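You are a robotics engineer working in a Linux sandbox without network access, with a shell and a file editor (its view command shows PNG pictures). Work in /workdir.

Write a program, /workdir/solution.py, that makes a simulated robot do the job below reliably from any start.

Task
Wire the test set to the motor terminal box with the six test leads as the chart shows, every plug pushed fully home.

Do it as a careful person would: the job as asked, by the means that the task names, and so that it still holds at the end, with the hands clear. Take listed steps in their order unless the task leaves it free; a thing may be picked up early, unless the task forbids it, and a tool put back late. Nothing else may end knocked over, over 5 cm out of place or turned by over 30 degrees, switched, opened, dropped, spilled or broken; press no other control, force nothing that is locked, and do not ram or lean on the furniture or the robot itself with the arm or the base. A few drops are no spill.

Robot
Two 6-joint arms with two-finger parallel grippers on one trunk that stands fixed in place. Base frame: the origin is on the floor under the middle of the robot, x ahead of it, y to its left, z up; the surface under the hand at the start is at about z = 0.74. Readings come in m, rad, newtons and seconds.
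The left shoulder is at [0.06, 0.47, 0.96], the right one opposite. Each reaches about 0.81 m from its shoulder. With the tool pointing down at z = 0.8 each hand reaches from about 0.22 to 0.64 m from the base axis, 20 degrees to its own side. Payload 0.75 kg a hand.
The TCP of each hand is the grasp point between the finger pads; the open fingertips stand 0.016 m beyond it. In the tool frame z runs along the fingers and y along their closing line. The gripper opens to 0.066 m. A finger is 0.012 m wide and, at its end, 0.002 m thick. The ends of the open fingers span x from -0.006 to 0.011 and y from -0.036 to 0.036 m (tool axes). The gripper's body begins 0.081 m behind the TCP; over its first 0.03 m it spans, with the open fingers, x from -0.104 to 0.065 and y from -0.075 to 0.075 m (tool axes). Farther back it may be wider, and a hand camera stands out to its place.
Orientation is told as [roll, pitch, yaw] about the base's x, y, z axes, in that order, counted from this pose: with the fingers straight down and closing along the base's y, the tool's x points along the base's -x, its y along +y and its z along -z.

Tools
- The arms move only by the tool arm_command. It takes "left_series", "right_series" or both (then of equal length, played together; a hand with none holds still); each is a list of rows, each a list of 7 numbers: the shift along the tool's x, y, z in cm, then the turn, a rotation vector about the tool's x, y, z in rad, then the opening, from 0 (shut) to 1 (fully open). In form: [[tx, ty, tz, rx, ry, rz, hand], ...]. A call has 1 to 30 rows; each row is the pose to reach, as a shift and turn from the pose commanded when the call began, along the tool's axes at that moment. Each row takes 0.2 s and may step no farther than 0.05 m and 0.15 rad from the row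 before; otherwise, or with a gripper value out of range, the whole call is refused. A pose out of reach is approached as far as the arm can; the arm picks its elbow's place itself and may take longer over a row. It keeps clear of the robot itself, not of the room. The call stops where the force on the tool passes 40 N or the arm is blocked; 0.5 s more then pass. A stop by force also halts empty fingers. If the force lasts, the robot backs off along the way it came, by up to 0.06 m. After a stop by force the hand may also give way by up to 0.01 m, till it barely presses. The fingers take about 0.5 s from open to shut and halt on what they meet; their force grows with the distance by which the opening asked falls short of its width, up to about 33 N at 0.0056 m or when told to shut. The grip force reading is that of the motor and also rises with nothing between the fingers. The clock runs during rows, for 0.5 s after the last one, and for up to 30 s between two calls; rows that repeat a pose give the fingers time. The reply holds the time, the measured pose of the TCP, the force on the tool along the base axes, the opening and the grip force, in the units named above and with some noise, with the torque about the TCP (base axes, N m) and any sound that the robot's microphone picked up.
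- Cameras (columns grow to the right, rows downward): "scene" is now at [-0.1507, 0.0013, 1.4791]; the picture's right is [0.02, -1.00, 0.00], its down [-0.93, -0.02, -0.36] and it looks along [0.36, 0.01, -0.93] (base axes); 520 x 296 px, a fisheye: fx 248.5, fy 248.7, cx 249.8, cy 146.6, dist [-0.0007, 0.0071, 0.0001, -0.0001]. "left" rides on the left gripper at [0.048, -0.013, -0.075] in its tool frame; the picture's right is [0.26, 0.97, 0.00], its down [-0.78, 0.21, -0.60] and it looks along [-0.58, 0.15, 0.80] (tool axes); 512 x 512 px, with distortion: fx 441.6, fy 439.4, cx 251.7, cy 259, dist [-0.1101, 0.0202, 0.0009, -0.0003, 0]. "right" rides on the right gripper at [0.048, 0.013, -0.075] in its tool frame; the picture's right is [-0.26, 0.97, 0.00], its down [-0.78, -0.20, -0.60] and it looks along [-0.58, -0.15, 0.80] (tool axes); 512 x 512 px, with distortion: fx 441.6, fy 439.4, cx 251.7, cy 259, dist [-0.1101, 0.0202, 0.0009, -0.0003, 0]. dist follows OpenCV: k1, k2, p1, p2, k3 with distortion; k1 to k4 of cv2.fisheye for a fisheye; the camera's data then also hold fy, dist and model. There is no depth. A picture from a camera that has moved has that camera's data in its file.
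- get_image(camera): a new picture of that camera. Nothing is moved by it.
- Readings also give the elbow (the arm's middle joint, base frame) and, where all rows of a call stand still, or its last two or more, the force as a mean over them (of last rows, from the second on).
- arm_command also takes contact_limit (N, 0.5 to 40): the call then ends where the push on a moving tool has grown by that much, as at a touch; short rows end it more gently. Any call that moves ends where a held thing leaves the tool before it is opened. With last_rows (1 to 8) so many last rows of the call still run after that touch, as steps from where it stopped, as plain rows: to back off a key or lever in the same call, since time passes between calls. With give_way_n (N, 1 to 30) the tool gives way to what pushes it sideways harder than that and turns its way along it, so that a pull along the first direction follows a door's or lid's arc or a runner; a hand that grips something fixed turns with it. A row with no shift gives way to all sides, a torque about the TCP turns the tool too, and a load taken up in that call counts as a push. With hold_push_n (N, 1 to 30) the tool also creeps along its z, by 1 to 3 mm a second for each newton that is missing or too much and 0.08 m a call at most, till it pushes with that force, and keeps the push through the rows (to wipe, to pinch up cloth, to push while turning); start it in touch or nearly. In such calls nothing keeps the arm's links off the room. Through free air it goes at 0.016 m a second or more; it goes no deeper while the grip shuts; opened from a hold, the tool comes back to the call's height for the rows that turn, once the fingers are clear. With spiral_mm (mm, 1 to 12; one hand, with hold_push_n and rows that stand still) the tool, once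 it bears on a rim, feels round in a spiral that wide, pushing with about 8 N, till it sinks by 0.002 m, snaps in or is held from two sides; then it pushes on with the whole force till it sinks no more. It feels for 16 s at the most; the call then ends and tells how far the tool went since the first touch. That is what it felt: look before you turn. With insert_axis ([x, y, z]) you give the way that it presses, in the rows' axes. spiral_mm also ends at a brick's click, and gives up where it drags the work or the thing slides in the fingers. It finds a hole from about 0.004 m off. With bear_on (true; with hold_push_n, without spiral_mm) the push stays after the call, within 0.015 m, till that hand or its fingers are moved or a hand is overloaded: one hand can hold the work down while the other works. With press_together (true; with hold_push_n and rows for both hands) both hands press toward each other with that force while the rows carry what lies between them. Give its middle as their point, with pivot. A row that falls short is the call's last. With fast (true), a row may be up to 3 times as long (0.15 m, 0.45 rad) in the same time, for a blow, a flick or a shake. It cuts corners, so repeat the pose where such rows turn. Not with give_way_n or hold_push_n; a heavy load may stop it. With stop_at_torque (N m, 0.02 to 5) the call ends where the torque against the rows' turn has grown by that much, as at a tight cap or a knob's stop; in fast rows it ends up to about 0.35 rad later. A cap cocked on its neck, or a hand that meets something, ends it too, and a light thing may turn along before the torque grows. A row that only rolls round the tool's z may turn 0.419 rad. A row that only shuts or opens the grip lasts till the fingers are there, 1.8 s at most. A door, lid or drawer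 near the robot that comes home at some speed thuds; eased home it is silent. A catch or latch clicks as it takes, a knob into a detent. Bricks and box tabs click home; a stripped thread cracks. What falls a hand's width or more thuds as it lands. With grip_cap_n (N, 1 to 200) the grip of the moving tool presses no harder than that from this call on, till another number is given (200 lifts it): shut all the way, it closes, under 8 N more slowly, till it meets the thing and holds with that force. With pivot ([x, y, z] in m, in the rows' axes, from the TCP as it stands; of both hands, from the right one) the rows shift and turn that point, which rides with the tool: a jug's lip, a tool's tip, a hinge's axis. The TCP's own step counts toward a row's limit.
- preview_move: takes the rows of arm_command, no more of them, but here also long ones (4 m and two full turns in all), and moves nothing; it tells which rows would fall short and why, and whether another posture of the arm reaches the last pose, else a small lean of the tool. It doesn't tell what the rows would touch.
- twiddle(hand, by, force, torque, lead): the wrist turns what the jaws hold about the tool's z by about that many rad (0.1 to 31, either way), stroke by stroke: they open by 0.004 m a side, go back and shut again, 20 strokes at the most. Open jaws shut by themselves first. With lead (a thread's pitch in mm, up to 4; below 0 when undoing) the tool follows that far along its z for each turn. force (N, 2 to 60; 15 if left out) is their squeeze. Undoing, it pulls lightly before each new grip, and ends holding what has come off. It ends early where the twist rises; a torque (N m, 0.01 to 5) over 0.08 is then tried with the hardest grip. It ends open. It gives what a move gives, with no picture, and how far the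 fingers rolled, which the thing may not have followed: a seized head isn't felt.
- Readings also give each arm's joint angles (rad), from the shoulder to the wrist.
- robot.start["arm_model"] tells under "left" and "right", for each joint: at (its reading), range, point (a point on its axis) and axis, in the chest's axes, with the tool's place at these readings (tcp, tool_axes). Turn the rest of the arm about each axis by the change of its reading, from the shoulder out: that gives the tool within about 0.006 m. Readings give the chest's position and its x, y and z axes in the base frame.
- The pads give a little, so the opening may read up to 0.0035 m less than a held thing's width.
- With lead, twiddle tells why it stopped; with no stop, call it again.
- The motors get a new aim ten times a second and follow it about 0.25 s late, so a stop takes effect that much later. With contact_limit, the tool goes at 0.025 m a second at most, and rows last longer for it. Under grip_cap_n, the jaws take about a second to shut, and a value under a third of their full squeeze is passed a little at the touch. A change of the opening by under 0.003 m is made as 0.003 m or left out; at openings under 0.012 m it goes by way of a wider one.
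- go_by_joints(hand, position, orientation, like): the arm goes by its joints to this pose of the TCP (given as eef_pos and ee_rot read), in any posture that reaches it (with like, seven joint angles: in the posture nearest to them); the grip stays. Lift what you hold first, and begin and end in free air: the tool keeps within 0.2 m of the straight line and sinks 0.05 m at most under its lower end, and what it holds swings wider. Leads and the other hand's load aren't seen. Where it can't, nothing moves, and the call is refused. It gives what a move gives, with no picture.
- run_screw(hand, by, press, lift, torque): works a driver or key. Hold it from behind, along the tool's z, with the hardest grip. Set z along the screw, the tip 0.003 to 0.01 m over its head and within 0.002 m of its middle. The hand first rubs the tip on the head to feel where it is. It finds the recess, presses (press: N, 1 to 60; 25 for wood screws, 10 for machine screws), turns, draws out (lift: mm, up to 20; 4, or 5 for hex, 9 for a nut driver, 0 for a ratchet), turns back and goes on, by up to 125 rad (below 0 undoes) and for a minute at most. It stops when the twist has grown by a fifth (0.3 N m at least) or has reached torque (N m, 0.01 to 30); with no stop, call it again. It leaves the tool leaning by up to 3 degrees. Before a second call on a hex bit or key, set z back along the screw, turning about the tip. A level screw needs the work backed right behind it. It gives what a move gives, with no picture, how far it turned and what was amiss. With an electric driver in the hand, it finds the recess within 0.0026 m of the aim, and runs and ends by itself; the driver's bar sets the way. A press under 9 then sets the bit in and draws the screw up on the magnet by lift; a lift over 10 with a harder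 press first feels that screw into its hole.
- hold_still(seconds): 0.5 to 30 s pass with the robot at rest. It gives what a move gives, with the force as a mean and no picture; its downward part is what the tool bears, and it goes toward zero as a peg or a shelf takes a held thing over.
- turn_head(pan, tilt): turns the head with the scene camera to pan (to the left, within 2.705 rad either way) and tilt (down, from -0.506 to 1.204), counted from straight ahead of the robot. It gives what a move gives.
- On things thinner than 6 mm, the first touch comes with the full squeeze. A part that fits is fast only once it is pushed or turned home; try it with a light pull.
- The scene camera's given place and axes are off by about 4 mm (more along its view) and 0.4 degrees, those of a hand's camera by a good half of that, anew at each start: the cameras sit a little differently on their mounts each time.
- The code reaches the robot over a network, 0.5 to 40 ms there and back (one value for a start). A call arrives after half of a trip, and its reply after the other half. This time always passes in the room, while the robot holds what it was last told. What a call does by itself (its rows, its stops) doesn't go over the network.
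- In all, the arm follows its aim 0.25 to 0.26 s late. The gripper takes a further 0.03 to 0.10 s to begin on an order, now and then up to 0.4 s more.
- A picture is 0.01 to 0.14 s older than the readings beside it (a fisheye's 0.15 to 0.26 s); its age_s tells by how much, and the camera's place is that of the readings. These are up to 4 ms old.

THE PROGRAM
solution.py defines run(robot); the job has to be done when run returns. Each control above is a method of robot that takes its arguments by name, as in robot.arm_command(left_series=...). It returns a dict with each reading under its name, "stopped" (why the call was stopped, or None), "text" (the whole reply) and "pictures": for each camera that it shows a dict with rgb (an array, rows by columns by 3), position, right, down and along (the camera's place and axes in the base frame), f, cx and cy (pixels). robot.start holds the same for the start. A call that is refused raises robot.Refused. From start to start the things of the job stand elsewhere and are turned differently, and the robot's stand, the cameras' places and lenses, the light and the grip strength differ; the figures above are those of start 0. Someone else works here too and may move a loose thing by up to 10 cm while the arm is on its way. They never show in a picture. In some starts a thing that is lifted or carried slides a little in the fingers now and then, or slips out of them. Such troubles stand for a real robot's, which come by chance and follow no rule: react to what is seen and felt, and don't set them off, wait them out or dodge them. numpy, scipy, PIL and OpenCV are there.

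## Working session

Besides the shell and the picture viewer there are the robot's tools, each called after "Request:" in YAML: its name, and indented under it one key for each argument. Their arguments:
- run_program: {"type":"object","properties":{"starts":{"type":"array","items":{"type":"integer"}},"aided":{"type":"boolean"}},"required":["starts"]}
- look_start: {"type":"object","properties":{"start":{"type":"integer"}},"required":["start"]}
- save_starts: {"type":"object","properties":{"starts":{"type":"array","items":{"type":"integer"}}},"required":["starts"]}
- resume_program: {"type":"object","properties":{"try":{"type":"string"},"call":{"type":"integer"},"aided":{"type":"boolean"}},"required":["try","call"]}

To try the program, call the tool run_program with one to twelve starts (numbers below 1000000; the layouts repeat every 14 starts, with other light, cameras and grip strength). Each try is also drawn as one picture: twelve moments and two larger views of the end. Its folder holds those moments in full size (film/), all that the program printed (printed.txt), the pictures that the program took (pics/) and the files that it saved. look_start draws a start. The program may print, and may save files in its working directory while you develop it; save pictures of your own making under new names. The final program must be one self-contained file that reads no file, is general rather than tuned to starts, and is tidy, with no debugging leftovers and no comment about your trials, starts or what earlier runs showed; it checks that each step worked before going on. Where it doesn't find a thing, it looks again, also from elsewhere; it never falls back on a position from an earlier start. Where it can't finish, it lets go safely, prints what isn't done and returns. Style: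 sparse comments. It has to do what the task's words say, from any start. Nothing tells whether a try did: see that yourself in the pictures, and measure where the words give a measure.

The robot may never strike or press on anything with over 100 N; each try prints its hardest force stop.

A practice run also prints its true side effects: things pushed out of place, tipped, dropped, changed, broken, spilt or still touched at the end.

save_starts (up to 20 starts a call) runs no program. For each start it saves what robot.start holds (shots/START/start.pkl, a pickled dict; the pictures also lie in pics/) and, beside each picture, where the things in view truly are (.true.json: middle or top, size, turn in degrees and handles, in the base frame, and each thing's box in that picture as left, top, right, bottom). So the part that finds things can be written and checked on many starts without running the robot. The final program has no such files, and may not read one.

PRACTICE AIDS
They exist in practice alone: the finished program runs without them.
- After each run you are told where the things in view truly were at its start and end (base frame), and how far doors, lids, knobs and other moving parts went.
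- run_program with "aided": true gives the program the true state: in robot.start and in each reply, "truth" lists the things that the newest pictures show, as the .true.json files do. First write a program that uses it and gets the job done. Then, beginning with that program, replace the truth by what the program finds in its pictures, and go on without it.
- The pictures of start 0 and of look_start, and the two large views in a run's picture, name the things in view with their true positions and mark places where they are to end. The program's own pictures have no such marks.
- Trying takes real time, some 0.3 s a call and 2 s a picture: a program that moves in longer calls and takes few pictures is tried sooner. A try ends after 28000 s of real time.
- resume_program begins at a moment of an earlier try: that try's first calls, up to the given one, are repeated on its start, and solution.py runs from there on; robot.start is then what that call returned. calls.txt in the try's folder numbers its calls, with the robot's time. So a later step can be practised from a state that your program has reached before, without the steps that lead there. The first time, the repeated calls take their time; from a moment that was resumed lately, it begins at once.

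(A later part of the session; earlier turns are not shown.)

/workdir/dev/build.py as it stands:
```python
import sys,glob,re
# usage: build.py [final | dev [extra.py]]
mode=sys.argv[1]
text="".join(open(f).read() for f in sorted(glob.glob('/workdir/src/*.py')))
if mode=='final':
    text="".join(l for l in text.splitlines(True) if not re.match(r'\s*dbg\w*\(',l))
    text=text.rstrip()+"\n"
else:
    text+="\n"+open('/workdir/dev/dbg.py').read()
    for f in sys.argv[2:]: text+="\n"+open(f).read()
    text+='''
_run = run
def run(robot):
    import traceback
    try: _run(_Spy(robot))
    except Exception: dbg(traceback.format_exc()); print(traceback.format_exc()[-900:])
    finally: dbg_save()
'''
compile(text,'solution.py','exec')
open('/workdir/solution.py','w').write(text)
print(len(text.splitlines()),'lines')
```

View /workdir/runs/017_start32/film.png

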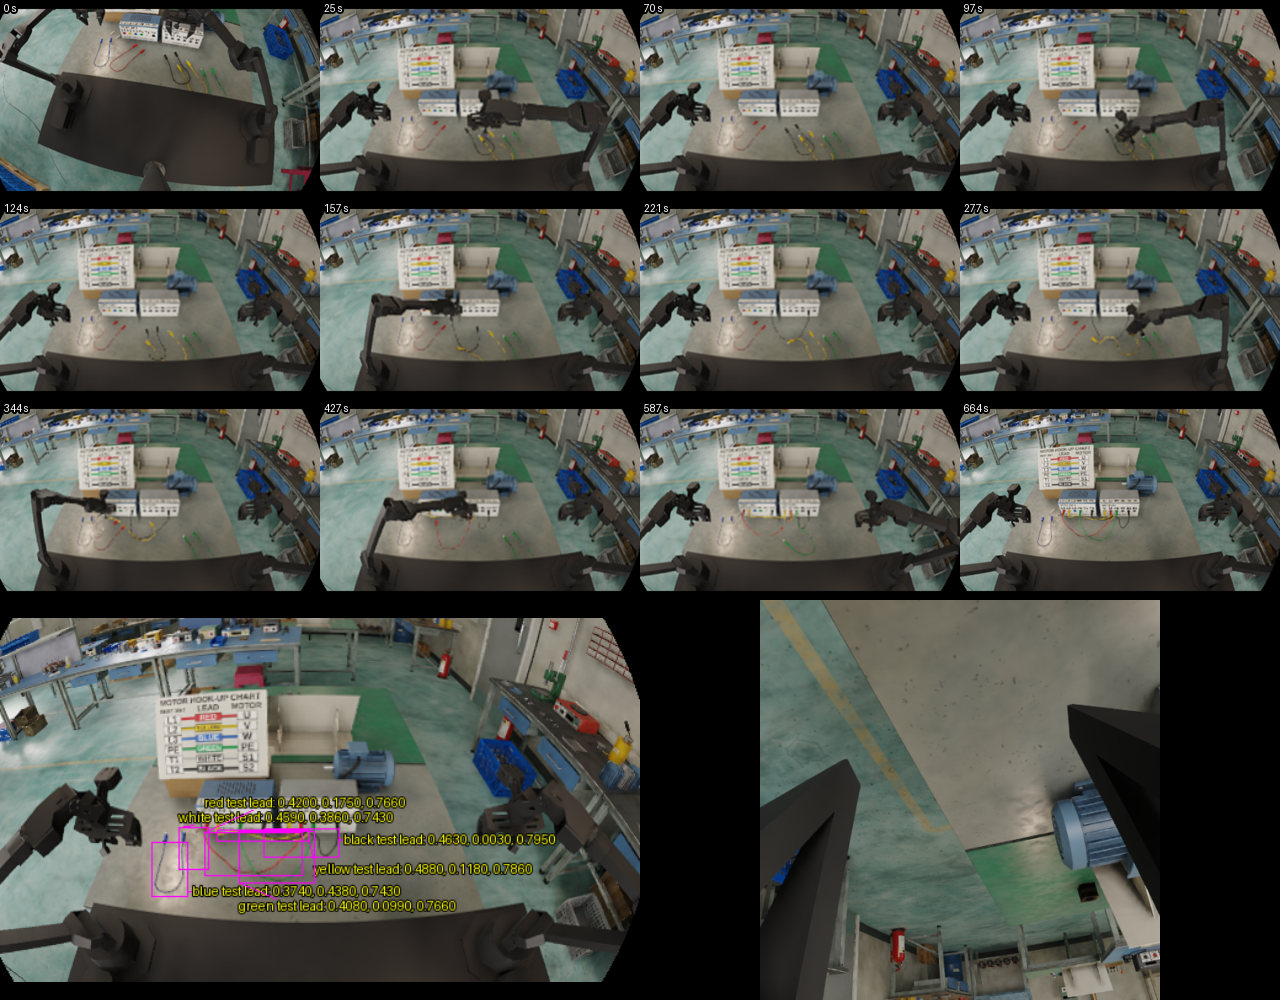

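```bash
cd /workdir; python dev/build.py dev; wc solution.py; cat dev/dry.py | head -120
```

```text
1895 lines
 1895 12350 99344 solution.py
exec(open('/workdir/dev/lib.py').read())
import sys,time
from multiprocessing import Pool
CH={"red": [(0, 0), (1, 1)], "yellow": [(0, 1), (1, 0)], "blue": [(0, 2), (1, 3)], "green": [(0, 3), (1, 2)], "white": [(0, 4), (1, 5)], "black": [(0, 5), (1, 4)]}
def layout(i):
    seen={}; leads={}
    for f in glob.glob(f'shots/{i}/pics/*.true.json'):
        d=json.load(open(f))
        for t in (d if isinstance(d,list) else d.get('things',d)):
            if t['name'].endswith('plug'): seen[(t['name'].split()[0],tuple(np.round(t['centre'],3)))]=flat(t['centre'][0]+0.003,t['centre'][1],LYING,rad(t['yaw']+90))@pose((-0.0085,0,0))
            if t['name'].endswith('lead'): leads[t['name'].split()[0]]=t
    rng=np.random.default_rng(i); W={c:[T for k,T in seen.items() if k[0]==c] for c in COLOURS}
    for c in COLOURS:
        m=np.array(leads[c]['centre']) if c in leads else np.array([0.38,0.4 if c=='blue' else -0.4,0])
        if not W[c]: a=rng.uniform(-0.6,0.6); W[c]=[flat(m[0],m[1],LYING,a)@pose((0.125,0.034,0))]
        if len(W[c])==1: T=W[c][0]; W[c].append(T@pose((0,0.068*np.sign(apply(inv(T),m)[1]),0)))
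    B=spot_boxes(View(Fake(i).start['pictures']['scene']))
    mid=np.mean([b[1,3] for b in B]) if B else 0.0; return W,[flat(0.537,mid+s*0.136,0.795,0) for s in (1,-1)]
def sim(i):
    global find_plugs,refit_lying,fit_held,seated_depth,clutter_map
    _LOG.clear(); W,B=layout(i); J=Job(Fake(i)); S=dict(held=None,rows=0); t0=time.time()
    J.panels=[Panel(b) for b in B]; J.chart=CH
    def send(a,aims,grip=None):
        a.grip=a.grip if grip is None else grip; S['rows']+=len(aims)+2.5; a.aim=aims[-1]; a.force=np.zeros(3)
        if a.grip==0 and S['held'] is None:
            c,k=min(((c,k) for c in W for k in (0,1)),key=lambda p:np.linalg.norm(W[p[0]][p[1]][:3,3]-a.tool[:3,3])); S['held']=(c,k,inv(a.tool)@W[c][k])
        if a.grip>0 and S['held'] is not None:
            c,k,_=S['held']; S['held']=None
            if W[c][k][2,3]<0.77: W[c][k]=flat(*W[c][k][:2,3],LYING,yaw_of(W[c][k]))
        a.opening=max(a.grip*JAW,0.0117)
    def place(a,q):
        a.q=q
        if S['held']:
            c,k,H=S['held']; W[c][k]=a.tool@H; o=W[c][1-k]; ex=cable_needed(W[c][k],o)-CABLE
            if ex>0.015:
                if o[2,3]>0.77: dbg('!! taut',c,ex)
                else: d=(W[c][k]-o)[:2,3]; d/=np.linalg.norm(d); W[c][1-k]=flat(*(o[:2,3]+d*ex),LYING,yaw_of(o)+min(1,ex/0.08)*wrap(np.arctan2(-d[1],-d[0])-yaw_of(o))); dbg('!! drag',c,ex)
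    def move(a,*goals,grip=None,step=0.04,rest=2,learn=True):
        p=a.route(goals,step)
        if p is None: raise Setback('cannot reach')
        place(a,p[-1]); send(a,[a.aim]*(len(p)+rest),grip)
    def creep(a,goal,push=(0,0,0),learn=True):
        if np.linalg.norm(push)>17: a.snapped=True
        if np.linalg.norm(push)>6 and S['held']:
            tip=apply(goal@S['held'][2],(BODY_HALF,0,0)); goal=shifted(goal,(min(0,0.537-tip[0]),0,0))
        place(a,a.inverse(goal,a.q)[0]); send(a,[a.aim]*4)
    class V:
        def pixels(s,p): return np.array(p)[:2]*3000
    def look(j,a,first=None,doubt=0): v=V(); v.anchor=first; v.pose=a.tool@a.mount; return v
    Arm.send,Arm.move,Arm.creep,Job.look=send,move,creep,look
    for n in ('find_boxes','learn_panels','read_chart'): setattr(Job,n,lambda s:None)
    find_plugs=lambda v,b,c,size,col:[(0.9,T.copy()) for T in W[col] if T[2,3]<0.77 and abs(T[1,3]-c[1])<0.09 and abs(T[0,3]-c[0])<0.18]
    refit_lying=lambda v,b,c,g,l:min(W[c],key=lambda T:np.linalg.norm(T[:3,3]-g[:3,3]))
    fit_held=lambda *a:S['held'][2]
    seated_depth=lambda v,c,seat:HOME
    clutter_map=lambda *a:(lambda p:np.zeros(len(p)))
    for a in J.arms: J.park(a)
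    home=J.wire()
    L=[l[4:] for l in _LOG if ('==' in l or '!!' in l) and 'seated' not in l and 'check' not in l]
    short=' '.join((l.split()[2][:3].upper() if 'direct' in l else l.split()[2][:3] if 'lay' in l else '<'+l+'>') for l in L)
    return f'{i} mid {B[0][1,3]-0.136:.2f} sim {S["rows"]*0.2:.0f}s cpu {time.time()-t0:.0f}s: {short}',L
if __name__=='__main__':
    ids=[int(a) for a in sys.argv[1:]] or range(14)
    with Pool(2) as p:
        for s,L in p.imap(sim,ids):
            print(s[:600])
            if len(ids)==1: print('\n'.join(L[:60]))
```

```bash
cd /workdir; sed -i 's/global find_plugs,refit_lying/global fouled,find_plugs,refit_lying/; s/^    seated_depth=lambda/    fouled=lambda *a:False\n    seated_depth=lambda/' dev/dry.py; timeout 570 python dev/dry.py 2>&1 | cut -c1-330
```

```text
0 mid 0.00 sim 890s cpu 14s: red yel BLA BLA whi whi RED RED yel YEL YEL whi WHI WHI gre gre GRE GRE blu blu BLU BLU <== home 12>
1 mid -0.00 sim 853s cpu 15s: whi bla RED RED yel BLA BLA yel YEL YEL whi WHI WHI gre gre GRE GRE blu BLU blu BLU <== home 12>
2 mid -0.00 sim 928s cpu 21s: whi whi RED RED yel BLA BLA yel YEL YEL whi WHI WHI blu blu BLU blu BLU gre gre gre GRE gre GRE <== home 12>
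3 mid -0.05 sim 845s cpu 13s: bla RED red RED yel BLA BLA whi WHI WHI yel YEL YEL blu blu BLU BLU gre gre GRE GRE <== home 12>
4 mid -0.10 sim 975s cpu 38s: YEL yel YEL gre gre BLA BLA GRE GRE red RED RED whi whi whi whi WHI whi WHI blu blu blu BLU blu BLU <== home 12>
5 mid 0.00 sim 755s cpu 10s: RED RED yel BLA BLA yel whi WHI WHI yel YEL YEL blu BLU BLU gre GRE GRE <== home 12>
6 mid 0.00 sim 800s cpu 13s: red BLA BLA RED red RED whi WHI WHI yel YEL YEL gre gre GRE GRE blu BLU BLU <== home 12>
7 mid -0.05 sim 881s cpu 16s: whi RED RED yel BLA BLA yel YEL YEL whi whi WHI WHI blu blu BLU BLU gre gre GRE gre GRE <== home 12>
8 mid -0.05 sim 724s cpu 11s: bla RED RED BLA BLA WHI WHI yel YEL YEL blu BLU BLU gre GRE GRE <!! setback the green plug sits askew in the fingers> GRE <== home 12>
9 mid -0.09 sim 893s cpu 13s: yel whi whi RED RED yel gre BLA BLA yel YEL YEL gre whi WHI WHI gre GRE GRE blu BLU BLU <== home 12>
10 mid 0.05 sim 934s cpu 18s: red yel BLA BLA whi RED RED whi yel YEL YEL whi WHI WHI gre gre GRE GRE blu blu BLU blu BLU <== home 12>
11 mid 0.00 sim 889s cpu 23s: whi RED RED yel YEL YEL BLA BLA blu BLU BLU whi whi WHI WHI gre gre gre gre GRE gre GRE <== home 12>
12 mid 0.00 sim 849s cpu 22s: BLA BLA whi RED RED whi WHI WHI yel YEL YEL blu blu BLU BLU gre gre gre GRE gre GRE <== home 12>
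13 mid 0.11 sim 853s cpu 13s: yel gre BLA BLA whi gre GRE GRE whi yel YEL YEL whi RED RED whi WHI WHI blu BLU BLU <== home 12>
```

```bash
cd /workdir; cat dev/build.py; ls dev | tr '\n' ' '; tail -48 solution.py | cut -c1-220
```

```text
import sys,glob,re
# usage: build.py [final | dev [extra.py]]
mode=sys.argv[1]
text="".join(open(f).read() for f in sorted(glob.glob('/workdir/src/*.py')))
if mode=='final':
    text="".join(l for l in text.splitlines(True) if not re.match(r'\s*dbg\w*\(',l))
    text=text.rstrip()+"\n"
else:
    text+="\n"+open('/workdir/dev/dbg.py').read()
    for f in sys.argv[2:]: text+="\n"+open(f).read()
    text+='''
_run = run
def run(robot):
    import traceback
    try: _run(_Spy(robot))
    except Exception: dbg(traceback.format_exc()); print(traceback.format_exc()[-900:])
    finally: dbg_save()
'''
compile(text,'solution.py','exec')
open('/workdir/solution.py','w').write(text)
print(len(text.splitlines()),'lines')
aid.py base.py build.py cam.py dbg.py dry.py e1.py e2.py e3.py e4.py e5.py ev_find.py fing.py id1.py id2.py id3.py kin.py lg.sh lib.py m_hand0.png m_hand12.png m_hand4.png m_hand8.png m_scene.png mkresume.py mont.py mt.py ov.py pan0.py pan1.py pp.pkl pushes.py relearn.py rows.npy runlib.py show.py t1.py t10.py t11.py t12.py t13.py t14.py t15.py t16.py t2.py t20.py t21.py t22.py t23.py t24.py t25.py t26.py t27.py t28.py t29.py t3.py t30.py t31.py t32.py t33.py t34.py t35.py t36.py t37.py t38.py t39.py t4.py t40.py t5.py t6.py t7.py t8.py t9.py trk.py v.png v2.png x_collect.py         with contextlib.suppress(Setback):
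            job.park(arm)

import pickle as _pk, time as _tm
_LOG, _EV, _N, _VIEWS = [], [], [0], []
_T, _T0 = {}, _tm.time()
def _fmt(x):
    if isinstance(x, np.ndarray): return np.array2string(x, precision=4 if np.abs(x).max(initial=0) < 1 else 1, suppress_small=True, max_line_width=300)
    if isinstance(x, (float, np.floating)): return "%.4g" % x
    return str(x)
def dbg(*a):
    s = " ".join(_fmt(x) for x in a); _LOG.append("[%d] %s" % (_N[0], s))
    if globals().get("ECHO"): print(s)
def _flush():
    while _VIEWS:
        k, v = _VIEWS.pop(); _EV[k]["final"] = v.pose.copy()
def dbg_view(arm, view):
    _flush()
    _VIEWS.append((len(_EV), view)); _EV.append(dict(kind="view", n=_N[0], arm=arm.name, pose=view.pose.copy(), mount=arm.mount.copy(), opening=arm.opening, q=arm.q.copy(), offset=arm.offset.copy()))
def dbg_move(arm, r):
    options = {}
    _EV.append(dict(kind="move", n=_N[0], arm=arm.name, aim=arm.aim.copy(), q=arm.q.copy(), options=options, stopped=r["stopped"], force=arm.force, tool=arm.tool, opening=arm.opening))
    extra = [l for l in r["text"].split("\n") if not l.startswith(("left_", "right_", "time_s", "chest", "head pan", "left joints", "right joints"))]
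    dbg("  mv", arm.name, arm.tool[:3, 3] * 1e3, "q", arm.q.round(2).tolist(), "lag", (arm.aim[:3, 3] - arm.reading[:3, 3]) * 1e3, "F", arm.force, "op", arm.opening, r["stopped"] or "", *extra)
def dbg_data(kind, **kw):
    _EV.append(dict(kind=kind, n=_N[0], **kw))
class _Spy:
    def __init__(s, r): s._r = r; s.start = r.start; s.Refused = r.Refused; s.truth = r.start.get("truth")
    def __getattr__(s, k):
        f = getattr(s._r, k)
        def g(**kw):
            if k != "preview_move": _N[0] += 1
            if _N[0] > globals().get("CAP", 1600): raise RuntimeError("call cap")
            t = _tm.time(); r = f(**kw); _T[k] = _T.get(k, 0) + _tm.time() - t
            if r.get("truth"): s.truth = r["truth"]; _EV.append(dict(kind="truth", n=_N[0], truth=r["truth"]))
            return r
        return g
def dbg_save():
    dbg("== time", round(_tm.time() - _T0), {k: round(v) for k, v in _T.items()})
    _flush()
    open("log.txt", "w").write("\n".join(_LOG) + "\n"); _pk.dump(_EV, open("ev.pkl", "wb"))

_run = run
def run(robot):
    import traceback
    try: _run(_Spy(robot))
    except Exception: dbg(traceback.format_exc()); print(traceback.format_exc()[-900:])
    finally: dbg_save()
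```

Request:
run_program:
  starts: [44,45,46,47,48,49,50,51,52,53,54,56]

```text
start 44: the program ran to its end; ended at 1113 s after 873 calls; force stops 0; side effects: none; picture: runs/018_start44/film.png
truly, at the start (base frame, m): blue test lead middle [0.436, 0.383, 0.743]; blue plug middle [0.566, 0.414, 0.746], turned -89.0 degrees; blue plug middle [0.579, 0.346, 0.746], turned -99.0 degrees; white test lead middle [0.365, 0.284, 0.743]; white plug middle [0.5, 0.261, 0.746], turned -117.0 degrees; white plug middle [0.471, 0.199, 0.746], turned -116.0 degrees; red test lead middle [0.296, 0.034, 0.743]; red plug middle [0.428, 0.083, 0.746], turned -83.0 degrees; red plug middle [0.436, 0.016, 0.746], turned -83.0 degrees; black test lead middle [0.299, -0.113, 0.743]; black plug middle [0.428, -0.069, 0.746], turned -85.0 degrees; black plug middle [0.434, -0.137, 0.746], turned -86.0 degrees; yellow test lead middle [0.339, -0.211, 0.743]; yellow plug middle [0.479, -0.193, 0.746], turned -97.0 degrees; yellow plug middle [0.47, -0.261, 0.746], turned -97.0 degrees; green test lead middle [0.394, -0.353, 0.743]
truly, at the end (base frame, m): blue test lead middle [0.418, 0.004, 0.772]; blue plug middle [0.527, -0.154, 0.795], turned -90.0 degrees; white test lead middle [0.423, -0.074, 0.774]; white plug middle [0.527, 0.078, 0.795], turned -90.0 degrees; white plug middle [0.527, -0.23, 0.795], turned -91.0 degrees; red test lead middle [0.42, 0.077, 0.766]; red plug middle [0.527, -0.078, 0.795], turned -90.0 degrees; black test lead middle [0.41, -0.074, 0.764]; black plug middle [0.527, -0.192, 0.795], turned -90.0 degrees; yellow test lead middle [0.404, 0.074, 0.766]; yellow plug middle [0.527, -0.04, 0.795], turned -90.0 degrees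; green test lead middle [0.408, -0.005, 0.77]; green plug middle [0.527, 0.116, 0.795], turned -90.0 degrees; green plug middle [0.527, -0.116, 0.795], turned -90.0 degrees

start 45: the program ran to its end; ended at 972 s after 768 calls; force stops 0; side effects: none; picture: runs/018_start45/film.png
truly, at the start (base frame, m): blue test lead middle [0.412, 0.282, 0.743]; blue plug middle [0.548, 0.32, 0.746], turned -89.0 degrees; blue plug middle [0.55, 0.252, 0.746], turned -89.0 degrees; white test lead middle [0.347, 0.123, 0.743]; white plug middle [0.457, 0.199, 0.746], turned -73.0 degrees; white plug middle [0.484, 0.137, 0.746], turned -71.0 degrees; red test lead middle [0.342, 0.082, 0.744]; red plug middle [0.483, 0.093, 0.747], turned -93.0 degrees; red plug middle [0.471, 0.027, 0.746], turned -100.0 degrees; black test lead middle [0.311, -0.066, 0.743]; black plug middle [0.442, -0.104, 0.746], turned -120.0 degrees; black plug middle [0.408, -0.163, 0.746], turned -121.0 degrees; yellow test lead middle [0.361, -0.151, 0.743]; yellow plug middle [0.497, -0.19, 0.746], turned -120.0 degrees; yellow plug middle [0.463, -0.249, 0.746], turned -120.0 degrees; green test lead middle [0.298, -0.445, 0.743]
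truly, at the end (base frame, m): blue test lead middle [0.419, -0.05, 0.768]; blue plug middle [0.527, 0.104, 0.795], turned -90.0 degrees; white test lead middle [0.428, -0.118, 0.768]; white plug middle [0.527, 0.028, 0.795], turned -90.0 degrees; red test lead middle [0.422, 0.034, 0.765]; black test lead middle [0.418, -0.11, 0.761]; black plug middle [0.527, -0.01, 0.795], turned -90.0 degrees; yellow test lead middle [0.438, -0.012, 0.776]; yellow plug middle [0.527, -0.09, 0.795], turned -90.0 degrees; green test lead middle [0.409, -0.052, 0.767]; green plug middle [0.527, 0.066, 0.795], turned -89.0 degrees

start 46: the program ran to its end; ended at 1052 s after 802 calls; force stops 0; side effects: none; picture: runs/018_start46/film.png
truly, at the start (base frame, m): blue test lead middle [0.374, 0.438, 0.743]; blue plug middle [0.503, 0.495, 0.746], turned -80.0 degrees; blue plug middle [0.515, 0.427, 0.746], turned -80.0 degrees; white test lead middle [0.459, 0.386, 0.743]; white plug middle [0.584, 0.433, 0.746], turned -125.0 degrees; white plug middle [0.546, 0.377, 0.746], turned -125.0 degrees; red test lead middle [0.351, 0.292, 0.743]; red plug middle [0.484, 0.243, 0.746], turned -124.0 degrees; red plug middle [0.446, 0.187, 0.746], turned -124.0 degrees; black test lead middle [0.328, -0.047, 0.743]; black plug middle [0.426, 0.049, 0.746], turned -59.0 degrees; black plug middle [0.46, -0.01, 0.746], turned -59.0 degrees; yellow test lead middle [0.271, -0.146, 0.743]; yellow plug middle [0.364, -0.04, 0.746], turned -55.0 degrees; yellow plug middle [0.403, -0.095, 0.746], turned -55.0 degrees; green test lead middle [0.257, -0.272, 0.743]
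truly, at the end (base frame, m): blue test lead middle [0.418, 0.1, 0.773]; blue plug middle [0.527, -0.054, 0.795], turned -91.0 degrees; white test lead middle [0.47, 0.001, 0.797]; white plug middle [0.527, -0.13, 0.795], turned 89.0 degrees; red test lead middle [0.419, 0.175, 0.767]; red plug middle [0.527, 0.022, 0.795], turned -90.0 degrees; black test lead middle [0.41, 0.026, 0.764]; black plug middle [0.527, -0.092, 0.795], turned -90.0 degrees; yellow test lead middle [0.405, 0.175, 0.764]; green test lead middle [0.409, 0.095, 0.767]; green plug middle [0.527, -0.016, 0.795], turned -90.0 degrees

start 47: the program ran to its end; ended at 1196 s after 906 calls; force stops 0; side effects: none; picture: runs/018_start47/film.png
truly, at the start (base frame, m): blue test lead middle [0.345, 0.311, 0.743]; blue plug middle [0.482, 0.276, 0.746], turned -90.0 degrees; white test lead middle [0.359, 0.119, 0.743]; white plug middle [0.477, 0.188, 0.746], turned -74.0 degrees; white plug middle [0.496, 0.122, 0.746], turned -74.0 degrees; red test lead middle [0.323, -0.032, 0.743]; red plug middle [0.444, 0.041, 0.746], turned -73.0 degrees; red plug middle [0.464, -0.024, 0.746], turned -73.0 degrees; black test lead middle [0.313, -0.153, 0.743]; black plug middle [0.442, -0.1, 0.746], turned -84.0 degrees; black plug middle [0.445, -0.165, 0.747], turned -81.0 degrees; yellow test lead middle [0.352, -0.201, 0.743]; yellow plug middle [0.492, -0.21, 0.746], turned -106.0 degrees; yellow plug middle [0.473, -0.273, 0.746], turned -114.0 degrees; green test lead middle [0.332, -0.355, 0.743]; green plug middle [0.46, -0.405, 0.746], turned -97.0 degrees
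truly, at the end (base frame, m): blue test lead middle [0.418, -0.049, 0.77]; blue plug middle [0.527, 0.104, 0.795], turned -90.0 degrees; blue plug middle [0.526, -0.204, 0.795], turned -90.0 degrees; white test lead middle [0.426, -0.122, 0.77]; white plug middle [0.527, 0.028, 0.795], turned -90.0 degrees; red test lead middle [0.42, 0.027, 0.766]; black test lead middle [0.411, -0.122, 0.762]; black plug middle [0.527, -0.01, 0.795], turned -90.0 degrees; yellow test lead middle [0.409, 0.034, 0.769]; yellow plug middle [0.527, -0.09, 0.795], turned -90.0 degrees; green test lead middle [0.408, -0.051, 0.768]; green plug middle [0.526, 0.066, 0.795], turned -90.0 degrees; green plug middle [0.527, -0.166, 0.795], turned -90.0 degrees

start 48: the program ran to its end; ended at 1038 s after 811 calls; force stops 0; side effects: none; picture: runs/018_start48/film.png
truly, at the start (base frame, m): blue test lead middle [0.345, 0.373, 0.743]; blue plug middle [0.486, 0.377, 0.746], turned -102.0 degrees; blue plug middle [0.471, 0.311, 0.746], turned -102.0 degrees; white test lead middle [0.329, 0.166, 0.743]; white plug middle [0.435, 0.25, 0.746], turned -64.0 degrees; white plug middle [0.465, 0.189, 0.746], turned -65.0 degrees; red test lead middle [0.357, 0.066, 0.743]; red plug middle [0.48, 0.137, 0.746], turned -75.0 degrees; red plug middle [0.498, 0.071, 0.746], turned -74.0 degrees; black test lead middle [0.302, 0.036, 0.744]; black plug middle [0.436, 0.008, 0.747], turned -110.0 degrees; black plug middle [0.406, -0.053, 0.746], turned -117.0 degrees; yellow test lead middle [0.294, -0.282, 0.743]; yellow plug middle [0.379, -0.169, 0.746], turned -51.0 degrees; yellow plug middle [0.422, -0.222, 0.746], turned -51.0 degrees; green test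 lead middle [0.402, -0.343, 0.743]
truly, at the end (base frame, m): blue test lead middle [0.417, 0.0, 0.774]; blue plug middle [0.527, -0.154, 0.795], turned -90.0 degrees; white test lead middle [0.424, -0.074, 0.774]; white plug middle [0.527, 0.078, 0.795], turned -90.0 degrees; red test lead middle [0.418, 0.079, 0.768]; red plug middle [0.527, -0.078, 0.795], turned -90.0 degrees; black test lead middle [0.41, -0.072, 0.765]; black plug middle [0.527, 0.04, 0.795], turned 60.0 degrees; black plug middle [0.527, -0.192, 0.795], turned -90.0 degrees; yellow test lead middle [0.403, 0.073, 0.766]; yellow plug middle [0.526, -0.04, 0.795], turned -90.0 degrees; green test lead middle [0.408, -0.003, 0.769]; green plug middle [0.527, 0.116, 0.795], turned -90.0 degrees; green plug middle [0.527, -0.116, 0.795], turned -90.0 degrees

start 49: the program ran to its end; ended at 1114 s after 856 calls; force stops 0; side effects: none; picture: runs/018_start49/film.png
truly, at the start (base frame, m): blue test lead middle [0.437, 0.295, 0.744]; blue plug middle [0.56, 0.351, 0.746], turned -71.0 degrees; blue plug middle [0.582, 0.286, 0.746], turned -71.0 degrees; white test lead middle [0.379, 0.271, 0.743]; white plug middle [0.512, 0.239, 0.746], turned -118.0 degrees; white plug middle [0.48, 0.178, 0.746], turned -118.0 degrees; red test lead middle [0.352, -0.011, 0.742]; red plug middle [0.464, 0.046, 0.746], turned -60.0 degrees; red plug middle [0.498, -0.013, 0.746], turned -60.0 degrees; black test lead middle [0.285, -0.136, 0.745]; black plug middle [0.408, -0.075, 0.746], turned -78.0 degrees; black plug middle [0.422, -0.141, 0.746], turned -79.0 degrees; yellow test lead middle [0.275, -0.196, 0.743]; yellow plug middle [0.411, -0.23, 0.746],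 turned -113.0 degrees; yellow plug middle [0.38, -0.292, 0.746], turned -119.0 degrees; green test lead middle [0.446, -0.43, 0.743]
truly, at the end (base frame, m): blue test lead middle [0.418, -0.044, 0.773]; blue plug middle [0.527, 0.104, 0.795], turned -90.0 degrees; blue plug middle [0.527, -0.204, 0.795], turned -90.0 degrees; white test lead middle [0.424, -0.125, 0.772]; white plug middle [0.527, 0.028, 0.795], turned -89.0 degrees; red test lead middle [0.421, 0.031, 0.766]; black test lead middle [0.409, -0.124, 0.764]; black plug middle [0.527, -0.01, 0.795], turned -90.0 degrees; yellow test lead middle [0.404, 0.024, 0.766]; yellow plug middle [0.527, -0.09, 0.795], turned -90.0 degrees; green test lead middle [0.407, -0.039, 0.784]; green plug middle [0.527, 0.066, 0.795], turned -89.0 degrees; green plug middle [0.527, -0.166, 0.795], turned -90.0 degrees

start 50: the program ran to its end; ended at 914 s after 727 calls; force stops 0; side effects: none; picture: runs/018_start50/film.png
truly, at the start (base frame, m): blue test lead middle [0.327, 0.303, 0.743]; blue plug middle [0.463, 0.342, 0.746], turned -88.0 degrees; blue plug middle [0.466, 0.274, 0.746], turned -88.0 degrees; white test lead middle [0.314, 0.045, 0.743]; white plug middle [0.446, 0.083, 0.746], turned -88.0 degrees; white plug middle [0.448, 0.015, 0.746], turned -88.0 degrees; red test lead middle [0.346, 0.01, 0.743]; red plug middle [0.482, 0.049, 0.746], turned -89.0 degrees; red plug middle [0.484, -0.019, 0.746], turned -89.0 degrees; black test lead middle [0.31, -0.113, 0.743]; black plug middle [0.445, -0.095, 0.746], turned -97.0 degrees; black plug middle [0.437, -0.162, 0.746], turned -97.0 degrees; yellow test lead middle [0.263, -0.321, 0.743]; yellow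 plug middle [0.361, -0.221, 0.746], turned -58.0 degrees; yellow plug middle [0.389, -0.266, 0.746], turned -51.0 degrees; green test lead middle [0.381, -0.379, 0.743]
truly, at the end (base frame, m): blue test lead middle [0.418, -0.05, 0.771]; blue plug middle [0.527, 0.104, 0.795], turned -90.0 degrees; blue plug middle [0.527, -0.204, 0.795], turned -90.0 degrees; white test lead middle [0.426, -0.128, 0.767]; white plug middle [0.527, 0.028, 0.795], turned -89.0 degrees; red test lead middle [0.419, 0.028, 0.765]; black test lead middle [0.409, -0.124, 0.766]; black plug middle [0.527, -0.01, 0.795], turned -90.0 degrees; yellow test lead middle [0.404, 0.024, 0.767]; yellow plug middle [0.527, 0.142, 0.795], turned -90.0 degrees; yellow plug middle [0.527, -0.09, 0.795], turned -90.0 degrees; green test lead middle [0.408, -0.052, 0.769]; green plug middle [0.527, 0.066, 0.795], turned -89.0 degrees; green plug middle [0.527, -0.166, 0.795], turned -90.0 degrees

start 51: the program ran to its end; ended at 1696 s after 1381 calls; force stops 51, the hardest at 64 N; side effects: none; picture: runs/018_start51/film.png
truly, at the start (base frame, m): blue test lead middle [0.296, 0.216, 0.743]; blue plug middle [0.401, 0.298, 0.746], turned -73.0 degrees; blue plug middle [0.445, 0.234, 0.747], turned -67.0 degrees; white test lead middle [0.347, 0.195, 0.744]; white plug middle [0.48, 0.162, 0.746], turned -120.0 degrees; white plug middle [0.448, 0.102, 0.746], turned -117.0 degrees; red test lead middle [0.387, 0.039, 0.743]; red plug middle [0.473, -0.073, 0.746], turned -129.0 degrees; black test lead middle [0.279, -0.092, 0.744]; black plug middle [0.411, -0.13, 0.746], turned -120.0 degrees; black plug middle [0.376, -0.189, 0.746], turned -120.0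 degrees; yellow test lead middle [0.327, -0.153, 0.743]; yellow plug middle [0.464, -0.189, 0.746], turned -118.0 degrees; yellow plug middle [0.431, -0.249, 0.746], turned -118.0 degrees; green test lead middle [0.364, -0.313, 0.743]; green plug middle [0.497, -0.28, 0.746], turned -90.0 degrees
truly, at the end (base frame, m): blue test lead middle [0.426, -0.1, 0.773]; blue plug middle [0.527, 0.054, 0.795], turned -90.0 degrees; white test lead middle [0.426, -0.176, 0.768]; white plug middle [0.527, -0.022, 0.795], turned -90.0 degrees; white plug middle [0.527, -0.33, 0.795], turned -90.0 degrees; red test lead middle [0.433, -0.015, 0.774]; red plug middle [0.526, -0.178, 0.795], turned -90.0 degrees; black test lead middle [0.426, -0.15, 0.763]; black plug middle [0.527, -0.06, 0.795], turned -90.0 degrees; yellow test lead middle [0.436, -0.036, 0.772]; yellow plug middle [0.527, 0.092, 0.795], turned 90.0 degrees; yellow plug middle [0.527, -0.14, 0.795], turned 90.0 degrees; green test lead middle [0.425, -0.133, 0.769]; green plug middle [0.527, 0.016, 0.795], turned -89.0 degrees; green plug middle [0.527, -0.216, 0.795], turned -90.0 degrees

start 52: the program ran to its end; ended at 1137 s after 854 calls; force stops 0; side effects: none; picture: runs/018_start52/film.png
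truly, at the start (base frame, m): blue test lead middle [0.459, 0.425, 0.743]; blue plug middle [0.599, 0.444, 0.746], turned -69.0 degrees; white test lead middle [0.345, 0.288, 0.743]; white plug middle [0.48, 0.308, 0.746], turned -96.0 degrees; white plug middle [0.473, 0.241, 0.746], turned -96.0 degrees; red test lead middle [0.36, 0.155, 0.743]; red plug middle [0.499, 0.181, 0.746], turned -93.0 degrees; red plug middle [0.495, 0.113, 0.746], turned -93.0 degrees; black test lead middle [0.358, 0.013, 0.743]; black plug middle [0.495, 0.018, 0.746], turned -102.0 degrees; black plug middle [0.481, -0.049, 0.746], turned -104.0 degrees; yellow test lead middle [0.36, -0.095, 0.743]; yellow plug middle [0.495, -0.136, 0.746], turned -121.0 degrees; yellow plug middle [0.46, -0.194, 0.746], turned -121.0 degrees; green test lead middle [0.369, -0.388, 0.743]
truly, at the end (base frame, m): blue test lead middle [0.417, 0.05, 0.774]; blue plug middle [0.527, -0.104, 0.795], turned -90.0 degrees; white test lead middle [0.423, -0.025, 0.774]; white plug middle [0.527, 0.128, 0.795], turned -90.0 degrees; white plug middle [0.527, -0.18, 0.795], turned -90.0 degrees; red test lead middle [0.421, 0.127, 0.765]; red plug middle [0.527, -0.028, 0.795], turned -90.0 degrees; black test lead middle [0.41, -0.025, 0.764]; black plug middle [0.527, 0.09, 0.795], turned -90.0 degrees; black plug middle [0.527, -0.142, 0.795], turned -90.0 degrees; yellow test lead middle [0.405, 0.13, 0.765]; yellow plug middle [0.527, 0.01, 0.795], turned -90.0 degrees; green test lead middle [0.411, 0.039, 0.77]; green plug middle [0.527, -0.066, 0.795], turned -90.0 degrees

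start 53: the program ran to its end; ended at 1076 s after 840 calls; force stops 0; side effects: none; picture: runs/018_start53/film.png
truly, at the start (base frame, m): blue test lead middle [0.284, 0.259, 0.743]; blue plug middle [0.416, 0.311, 0.746], turned -83.0 degrees; blue plug middle [0.424, 0.243, 0.746], turned -83.0 degrees; white test lead middle [0.477, 0.355, 0.743]; white plug middle [0.604, 0.303, 0.746], turned -126.0 degrees; white plug middle [0.563, 0.249, 0.746], turned -126.0 degrees; red test lead middle [0.311, 0.003, 0.743]; red plug middle [0.441, 0.062, 0.746], turned -80.0 degrees; red plug middle [0.45, -0.004, 0.746], turned -82.0 degrees; black test lead middle [0.317, -0.095, 0.745]; black plug middle [0.45, -0.112, 0.746], turned -115.0 degrees; black plug middle [0.415, -0.205, 0.746], turned -132.0 degrees; yellow test lead middle [0.349, -0.18, 0.743]; yellow plug middle [0.489, -0.161, 0.746], turned -103.0 degrees; yellow plug middle [0.48, -0.228, 0.746], turned -94.0 degrees; green test lead middle [0.428, -0.376, 0.743]
truly, at the end (base frame, m): blue test lead middle [0.419, -0.052, 0.767]; blue plug middle [0.527, 0.104, 0.795], turned -89.0 degrees; blue plug middle [0.527, -0.204, 0.795], turned -90.0 degrees; white test lead middle [0.447, -0.127, 0.791]; white plug middle [0.527, 0.028, 0.795], turned -89.0 degrees; red test lead middle [0.42, 0.025, 0.765]; black test lead middle [0.42, -0.101, 0.763]; black plug middle [0.527, -0.01, 0.795], turned -90.0 degrees; yellow test lead middle [0.42, -0.01, 0.77]; yellow plug middle [0.527, -0.09, 0.795], turned -90.0 degrees; green test lead middle [0.41, -0.049, 0.768]; green plug middle [0.527, 0.066, 0.795], turned -89.0 degrees; green plug middle [0.527, -0.166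, 0.795], turned -90.0 degrees

start 54: the program ran to its end; ended at 1050 s after 808 calls; force stops 0; side effects: none; picture: runs/018_start54/film.png
truly, at the start (base frame, m): blue test lead middle [0.385, 0.406, 0.743]; blue plug middle [0.521, 0.366, 0.746], turned -121.0 degrees; blue plug middle [0.486, 0.307, 0.746], turned -121.0 degrees; white test lead middle [0.303, 0.147, 0.743]; white plug middle [0.396, 0.248, 0.746], turned -57.0 degrees; white plug middle [0.433, 0.191, 0.746], turned -57.0 degrees; red test lead middle [0.337, 0.006, 0.743]; red plug middle [0.463, 0.069, 0.746], turned -77.0 degrees; black test lead middle [0.348, -0.154, 0.743]; black plug middle [0.456, -0.07, 0.746], turned -66.0 degrees; black plug middle [0.482, -0.133, 0.746], turned -67.0 degrees; yellow test lead middle [0.289, -0.258, 0.743]; yellow plug middle [0.415, -0.215, 0.746], turned -84.0 degrees; yellow plug middle [0.436, -0.273, 0.746], turned -85.0 degrees; green test lead middle [0.39, -0.43, 0.743]; green plug middle [0.491, -0.339, 0.746], turned -62.0 degrees
truly, at the end (base frame, m): blue test lead middle [0.418, 0.001, 0.771]; blue plug middle [0.527, -0.154, 0.795], turned -90.0 degrees; white test lead middle [0.425, -0.076, 0.771]; white plug middle [0.527, 0.078, 0.795], turned -90.0 degrees; red test lead middle [0.42, 0.077, 0.765]; red plug middle [0.527, -0.078, 0.795], turned -90.0 degrees; black test lead middle [0.415, -0.077, 0.759]; black plug middle [0.527, 0.04, 0.795], turned -90.0 degrees; black plug middle [0.527, -0.192, 0.795], turned -90.0 degrees; yellow test lead middle [0.403, 0.074, 0.766]; yellow plug middle [0.526, -0.04, 0.795], turned -90.0 degrees; green test lead middle [0.409, -0.004, 0.769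]; green plug middle [0.527, 0.116, 0.795], turned -90.0 degrees; green plug middle [0.527, -0.116, 0.795], turned -90.0 degrees

start 56: the program ran to its end; ended at 1158 s after 904 calls; force stops 0; side effects: none; picture: runs/018_start56/film.png
truly, at the start (base frame, m): blue test lead middle [0.419, 0.464, 0.743]; blue plug middle [0.55, 0.411, 0.746], turned -126.0 degrees; blue plug middle [0.51, 0.356, 0.746], turned -126.0 degrees; white test lead middle [0.389, 0.308, 0.743]; white plug middle [0.515, 0.254, 0.746], turned -128.0 degrees; white plug middle [0.474, 0.2, 0.746], turned -127.0 degrees; red test lead middle [0.358, 0.106, 0.743]; red plug middle [0.474, 0.025, 0.746], turned -111.0 degrees; black test lead middle [0.294, -0.044, 0.743]; black plug middle [0.43, -0.025, 0.746], turned -96.0 degrees; black plug middle [0.423, -0.092, 0.746], turned -96.0 degrees; yellow test lead middle [0.36, -0.27, 0.743]; yellow plug middle [0.468, -0.179, 0.746], turned -64.0 degrees; yellow plug middle [0.498, -0.24, 0.746], turned -64.0 degrees; green test lead middle [0.387, -0.379, 0.743]
truly, at the end (base frame, m): blue test lead middle [0.426, 0.002, 0.781]; white test lead middle [0.424, -0.074, 0.773]; white plug middle [0.527, 0.078, 0.795], turned -90.0 degrees; red test lead middle [0.42, 0.078, 0.766]; red plug middle [0.527, -0.078, 0.795], turned -90.0 degrees; black test lead middle [0.41, -0.074, 0.763]; black plug middle [0.527, 0.04, 0.795], turned -90.0 degrees; black plug middle [0.527, -0.192, 0.795], turned -90.0 degrees; yellow test lead middle [0.405, 0.083, 0.766]; yellow plug middle [0.527, -0.04, 0.795], turned -90.0 degrees; green test lead middle [0.412, -0.016, 0.769]; green plug middle [0.527,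 0.116, 0.795], turned -90.0 degrees; green plug middle [0.527, -0.116, 0.795], turned -90.0 degrees
```

```bash
cd /workdir; python dev/ov.py 018 | cut -c1-900; cat runs/018_start*/printed.txt | head
```

```text
44 : whiL whiL REDl =16.7 redL REDr =17.5 yelR BLAr =16.9 BLAr =17.4 yelR YELr =17.3 YELl =18.3 whiL WHIl =16.4 WHIr =16.3 bluL bluL BLUl =17.1 bluL BLUr =17.0 greR greR greR GREr =17.6 greR GREl =17.3 c16.6 c17. c16.7 c17.2 c16.2/17.1/16.4 c17.5 c18.2 c17.4 c17.3 c16.6 c17.5 c16./16.1/16.3 HOME12

45 : yelR BLAr =17.0 BLAr =17.3 REDl =15.9 redL REDr =17.2 whiL WHIl =16.5 WHIr =17.6 yelR YELr =17.8 YELl =16.8 bluL bluL BLUl =18.2 BLUr =17.4 greR GREr =17.6 greR GREl =17.1 c16.2/16.3/16.2 c17. c17.1 c17. c16.5 c17.1 c17.2 c17. c17.4 c17.2 c17.2 c16.5 HOME12

46 : BLAl =17.0 BLAr =17.8 yelR YELr =17.5 YELl =18.0 REDl =17.4 REDl =17.4 greR GREr =17.9 GREl =17.8 whiL whiL whiL WHIl =17.7 whiL WHIr =17.1 bluL bluL bluL BLUl =17.8 BLUl =17.8 c16.6 c17. c17.2 c17.3 c16.5 c16.9 c17.1 c17.6 c18. c17.8 c17.6 c15.9/15.1/15.9 HOME12

47 : whiL blaR REDl =17.6 REDr =17.4 yelR yelR BLAr <246 black plug is not where it was> BLAr <264 fingers did not close on black plug alone> BLAr <283 fingers did not close on black plug alone> blaR BLAr =16.8 BLAr =17.3 whiL yelR YELr =17.5 YELl =17.1 whiL WHIl =16.4 WHIr =20.0 bluL BLUl =17.3 BLUr =16.2 greR GREr =17.6 GREr =15.8 c17.4 c17.2 c17.1 c16./15.9/15.9 c15.9/16.9/16.6 c17.4 c17.1 c17.3 c17.3 c16.1/16.1/16.2 c17.5 c16.3 HOME12

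48 : redL BLAl =17.4 BLAr =17.5 REDl =16.8 redL REDr =17.2 whiL yelR YELr =16.5 YELl =16.5 greR whiL WHIl =16.8 WHIr =17.9 greR greR GREr =17.7 GREl =17.3 bluL BLUl =16.9 bluL BLUr =18.4 c16.6 c16.4 c16.4 c17.2 c16.5 c17.4 c16.2/15.8/15.7 c17.3 c17.5 c17.5 c17.7 c17. HOME12

49 : whiL REDl =18.3 REDr =17.8 yelR BLAr =17.7 BLAr =17.0 whiL whiL WHIl =16.5 WHIr =17.1 yelR YELr =17.4 YELl =17.7 bluL bluL BLUl =17.8 bluL BLUr =17.1 greR greR greR greR GREr =17.5 GREr STOP@813 STOP@815 =17.9 c17.2 c17.4 c17.3 c17.4 c16.3 c17.4 c17.2 c17.4 c17.6 c16.9 c16.7 c15.7/15.8/15.7 HOME12

50 : blaR REDl =16.1 REDr =17.6 WHIl =16.8 WHIr =17.4 BLAr =16.9 BLAr =17.0 yelR YELr =17.1 YELl =17.6 bluL BLUl =17.3 bluL BLUr =17.5 greR GREr =17.5 greR GREr =15.5 STOP@678 STOP@680 STOP@682 STOP@684 STOP@686 =16.6 c16.2/16.4/16.2 c17.3 c17.3 c17. c16.5 c17.3 c17.1 c17.2 c17.4 c17.4 c16.9 c16.8 HOME12

51 : yelR whiL whiL blaR REDl =16.9 REDr =17.1 greR BLAr =16.7 BLAr ~15.2 ~15.6 ~16.0 ~15.8 whiL YELr =17.6 yelR <475 yellow plug is no longer seen in fingers> yelR yelR YELl ~12.7 STOP@582 STOP@584 ~12.1 <604 fingers did not close on seated yellow plug> greR greR whiL WHIl =16.0 WHIr =17.8 greR GREr =17.8 GREr =17.5 bluR STOP@912 <912 right hand met something> STOP@913 STOP@915 STOP@916 STOP@917 STOP@918 STOP@919 STOP@920 STOP@921 STOP@922 STOP@923 STOP@924 STOP@925 STOP@926 STOP@927 STOP@928 STOP@929 STOP@930 STOP@931 STOP@932 STOP@933 STOP@934 STOP@935 STOP@936 STOP@937 STOP@938 STOP@939 STOP@940 STOP@941 STOP@942 STOP@943 STOP@944 STOP@945 STOP@946 STOP@947 <947 a blue plug was not found> STOP@948 c15.2/15.2/15.3 STOP@979 =17.8 c12./12.1/12.2 =17.4 c17.5 c15.3/19./16.3 c17.1 c16.8 c16.2/16.4/16.3 c17.4 c15.7/15.6/16. =15.5 c16.9 HOME7 BLUl =17.4 BLUr <1126 blue plug sits askew in fin

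52 : redL yelR BLAl =17.1 BLAr =17.2 whiL REDl =17.5 REDl =17.6 whiL yelR YELr =17.9 YELl =17.0 whiL WHIl =16.3 WHIr =16.9 greR greR greR GREr =18.1 GREl =17.6 bluL bluL BLUl =17.4 bluL BLUr =18.7 c17.1 c17.3 c17.1 c17.1 c15.9/16.1/16.1 c17.4 c17.5 c17.7 c17.7 c17.6 c16.8 c16.2/16.3/16.2 HOME12

53 : yelR blaR REDl =17.6 REDr =17.7 yelR BLAr =17.2 BLAr =17.2 yelR YELr =17.5 yelR YELl =16.6 bluL BLUl =16.8 BLUr =17.5 whiL whiL WHIl =16.3 WHIr =16.5 greR greR greR GREr =17.8 GREr =17.5 c17. c16.1/16.1/16.1 c16.3 c17.3 c16.3 c17.3 c17.1 c17.3 c17.5 c17.4 c17.4 c16.2/16.3/16.2 HOME12

54 : BLAr =16.7 BLAr =16.8 whiL REDl =18.0 REDl <191 fingers did not close on red plug alone> redR REDr =16.7 whiL WHIl =16.9 WHIr =17.1 yelR YELr =16.4 YELl =17.4 bluL bluL BLUl =16.6 bluL BLUr =17.8 greR greR greR GREr =18.0 greR GREl =17.7 c17.3 c17.1 c16.5 c17.3 c16.5 c17.2 c16.8 c16.5 c17.3 c17.3 c17.2 c16.7 HOME12

56 : redL yelR BLAl =16.9 BLAr =17.3 whiL whiL REDl =16.8 redL REDr =16.9 whiL yelR YELr =17.8 YELl =17.3 whiL WHIl =16.3 WHIr =17.0 greR greR GREr =17.9 GREl =17.2 bluL bluL BLUl =17.6 bluL BLUr ~15.4 =16.8 c17.1 c17.2 c17.1 c17.3 c16.6 c17.3 c18. c16.8 c17.5 c16.5 c17.4 c16.6 HOME12
```

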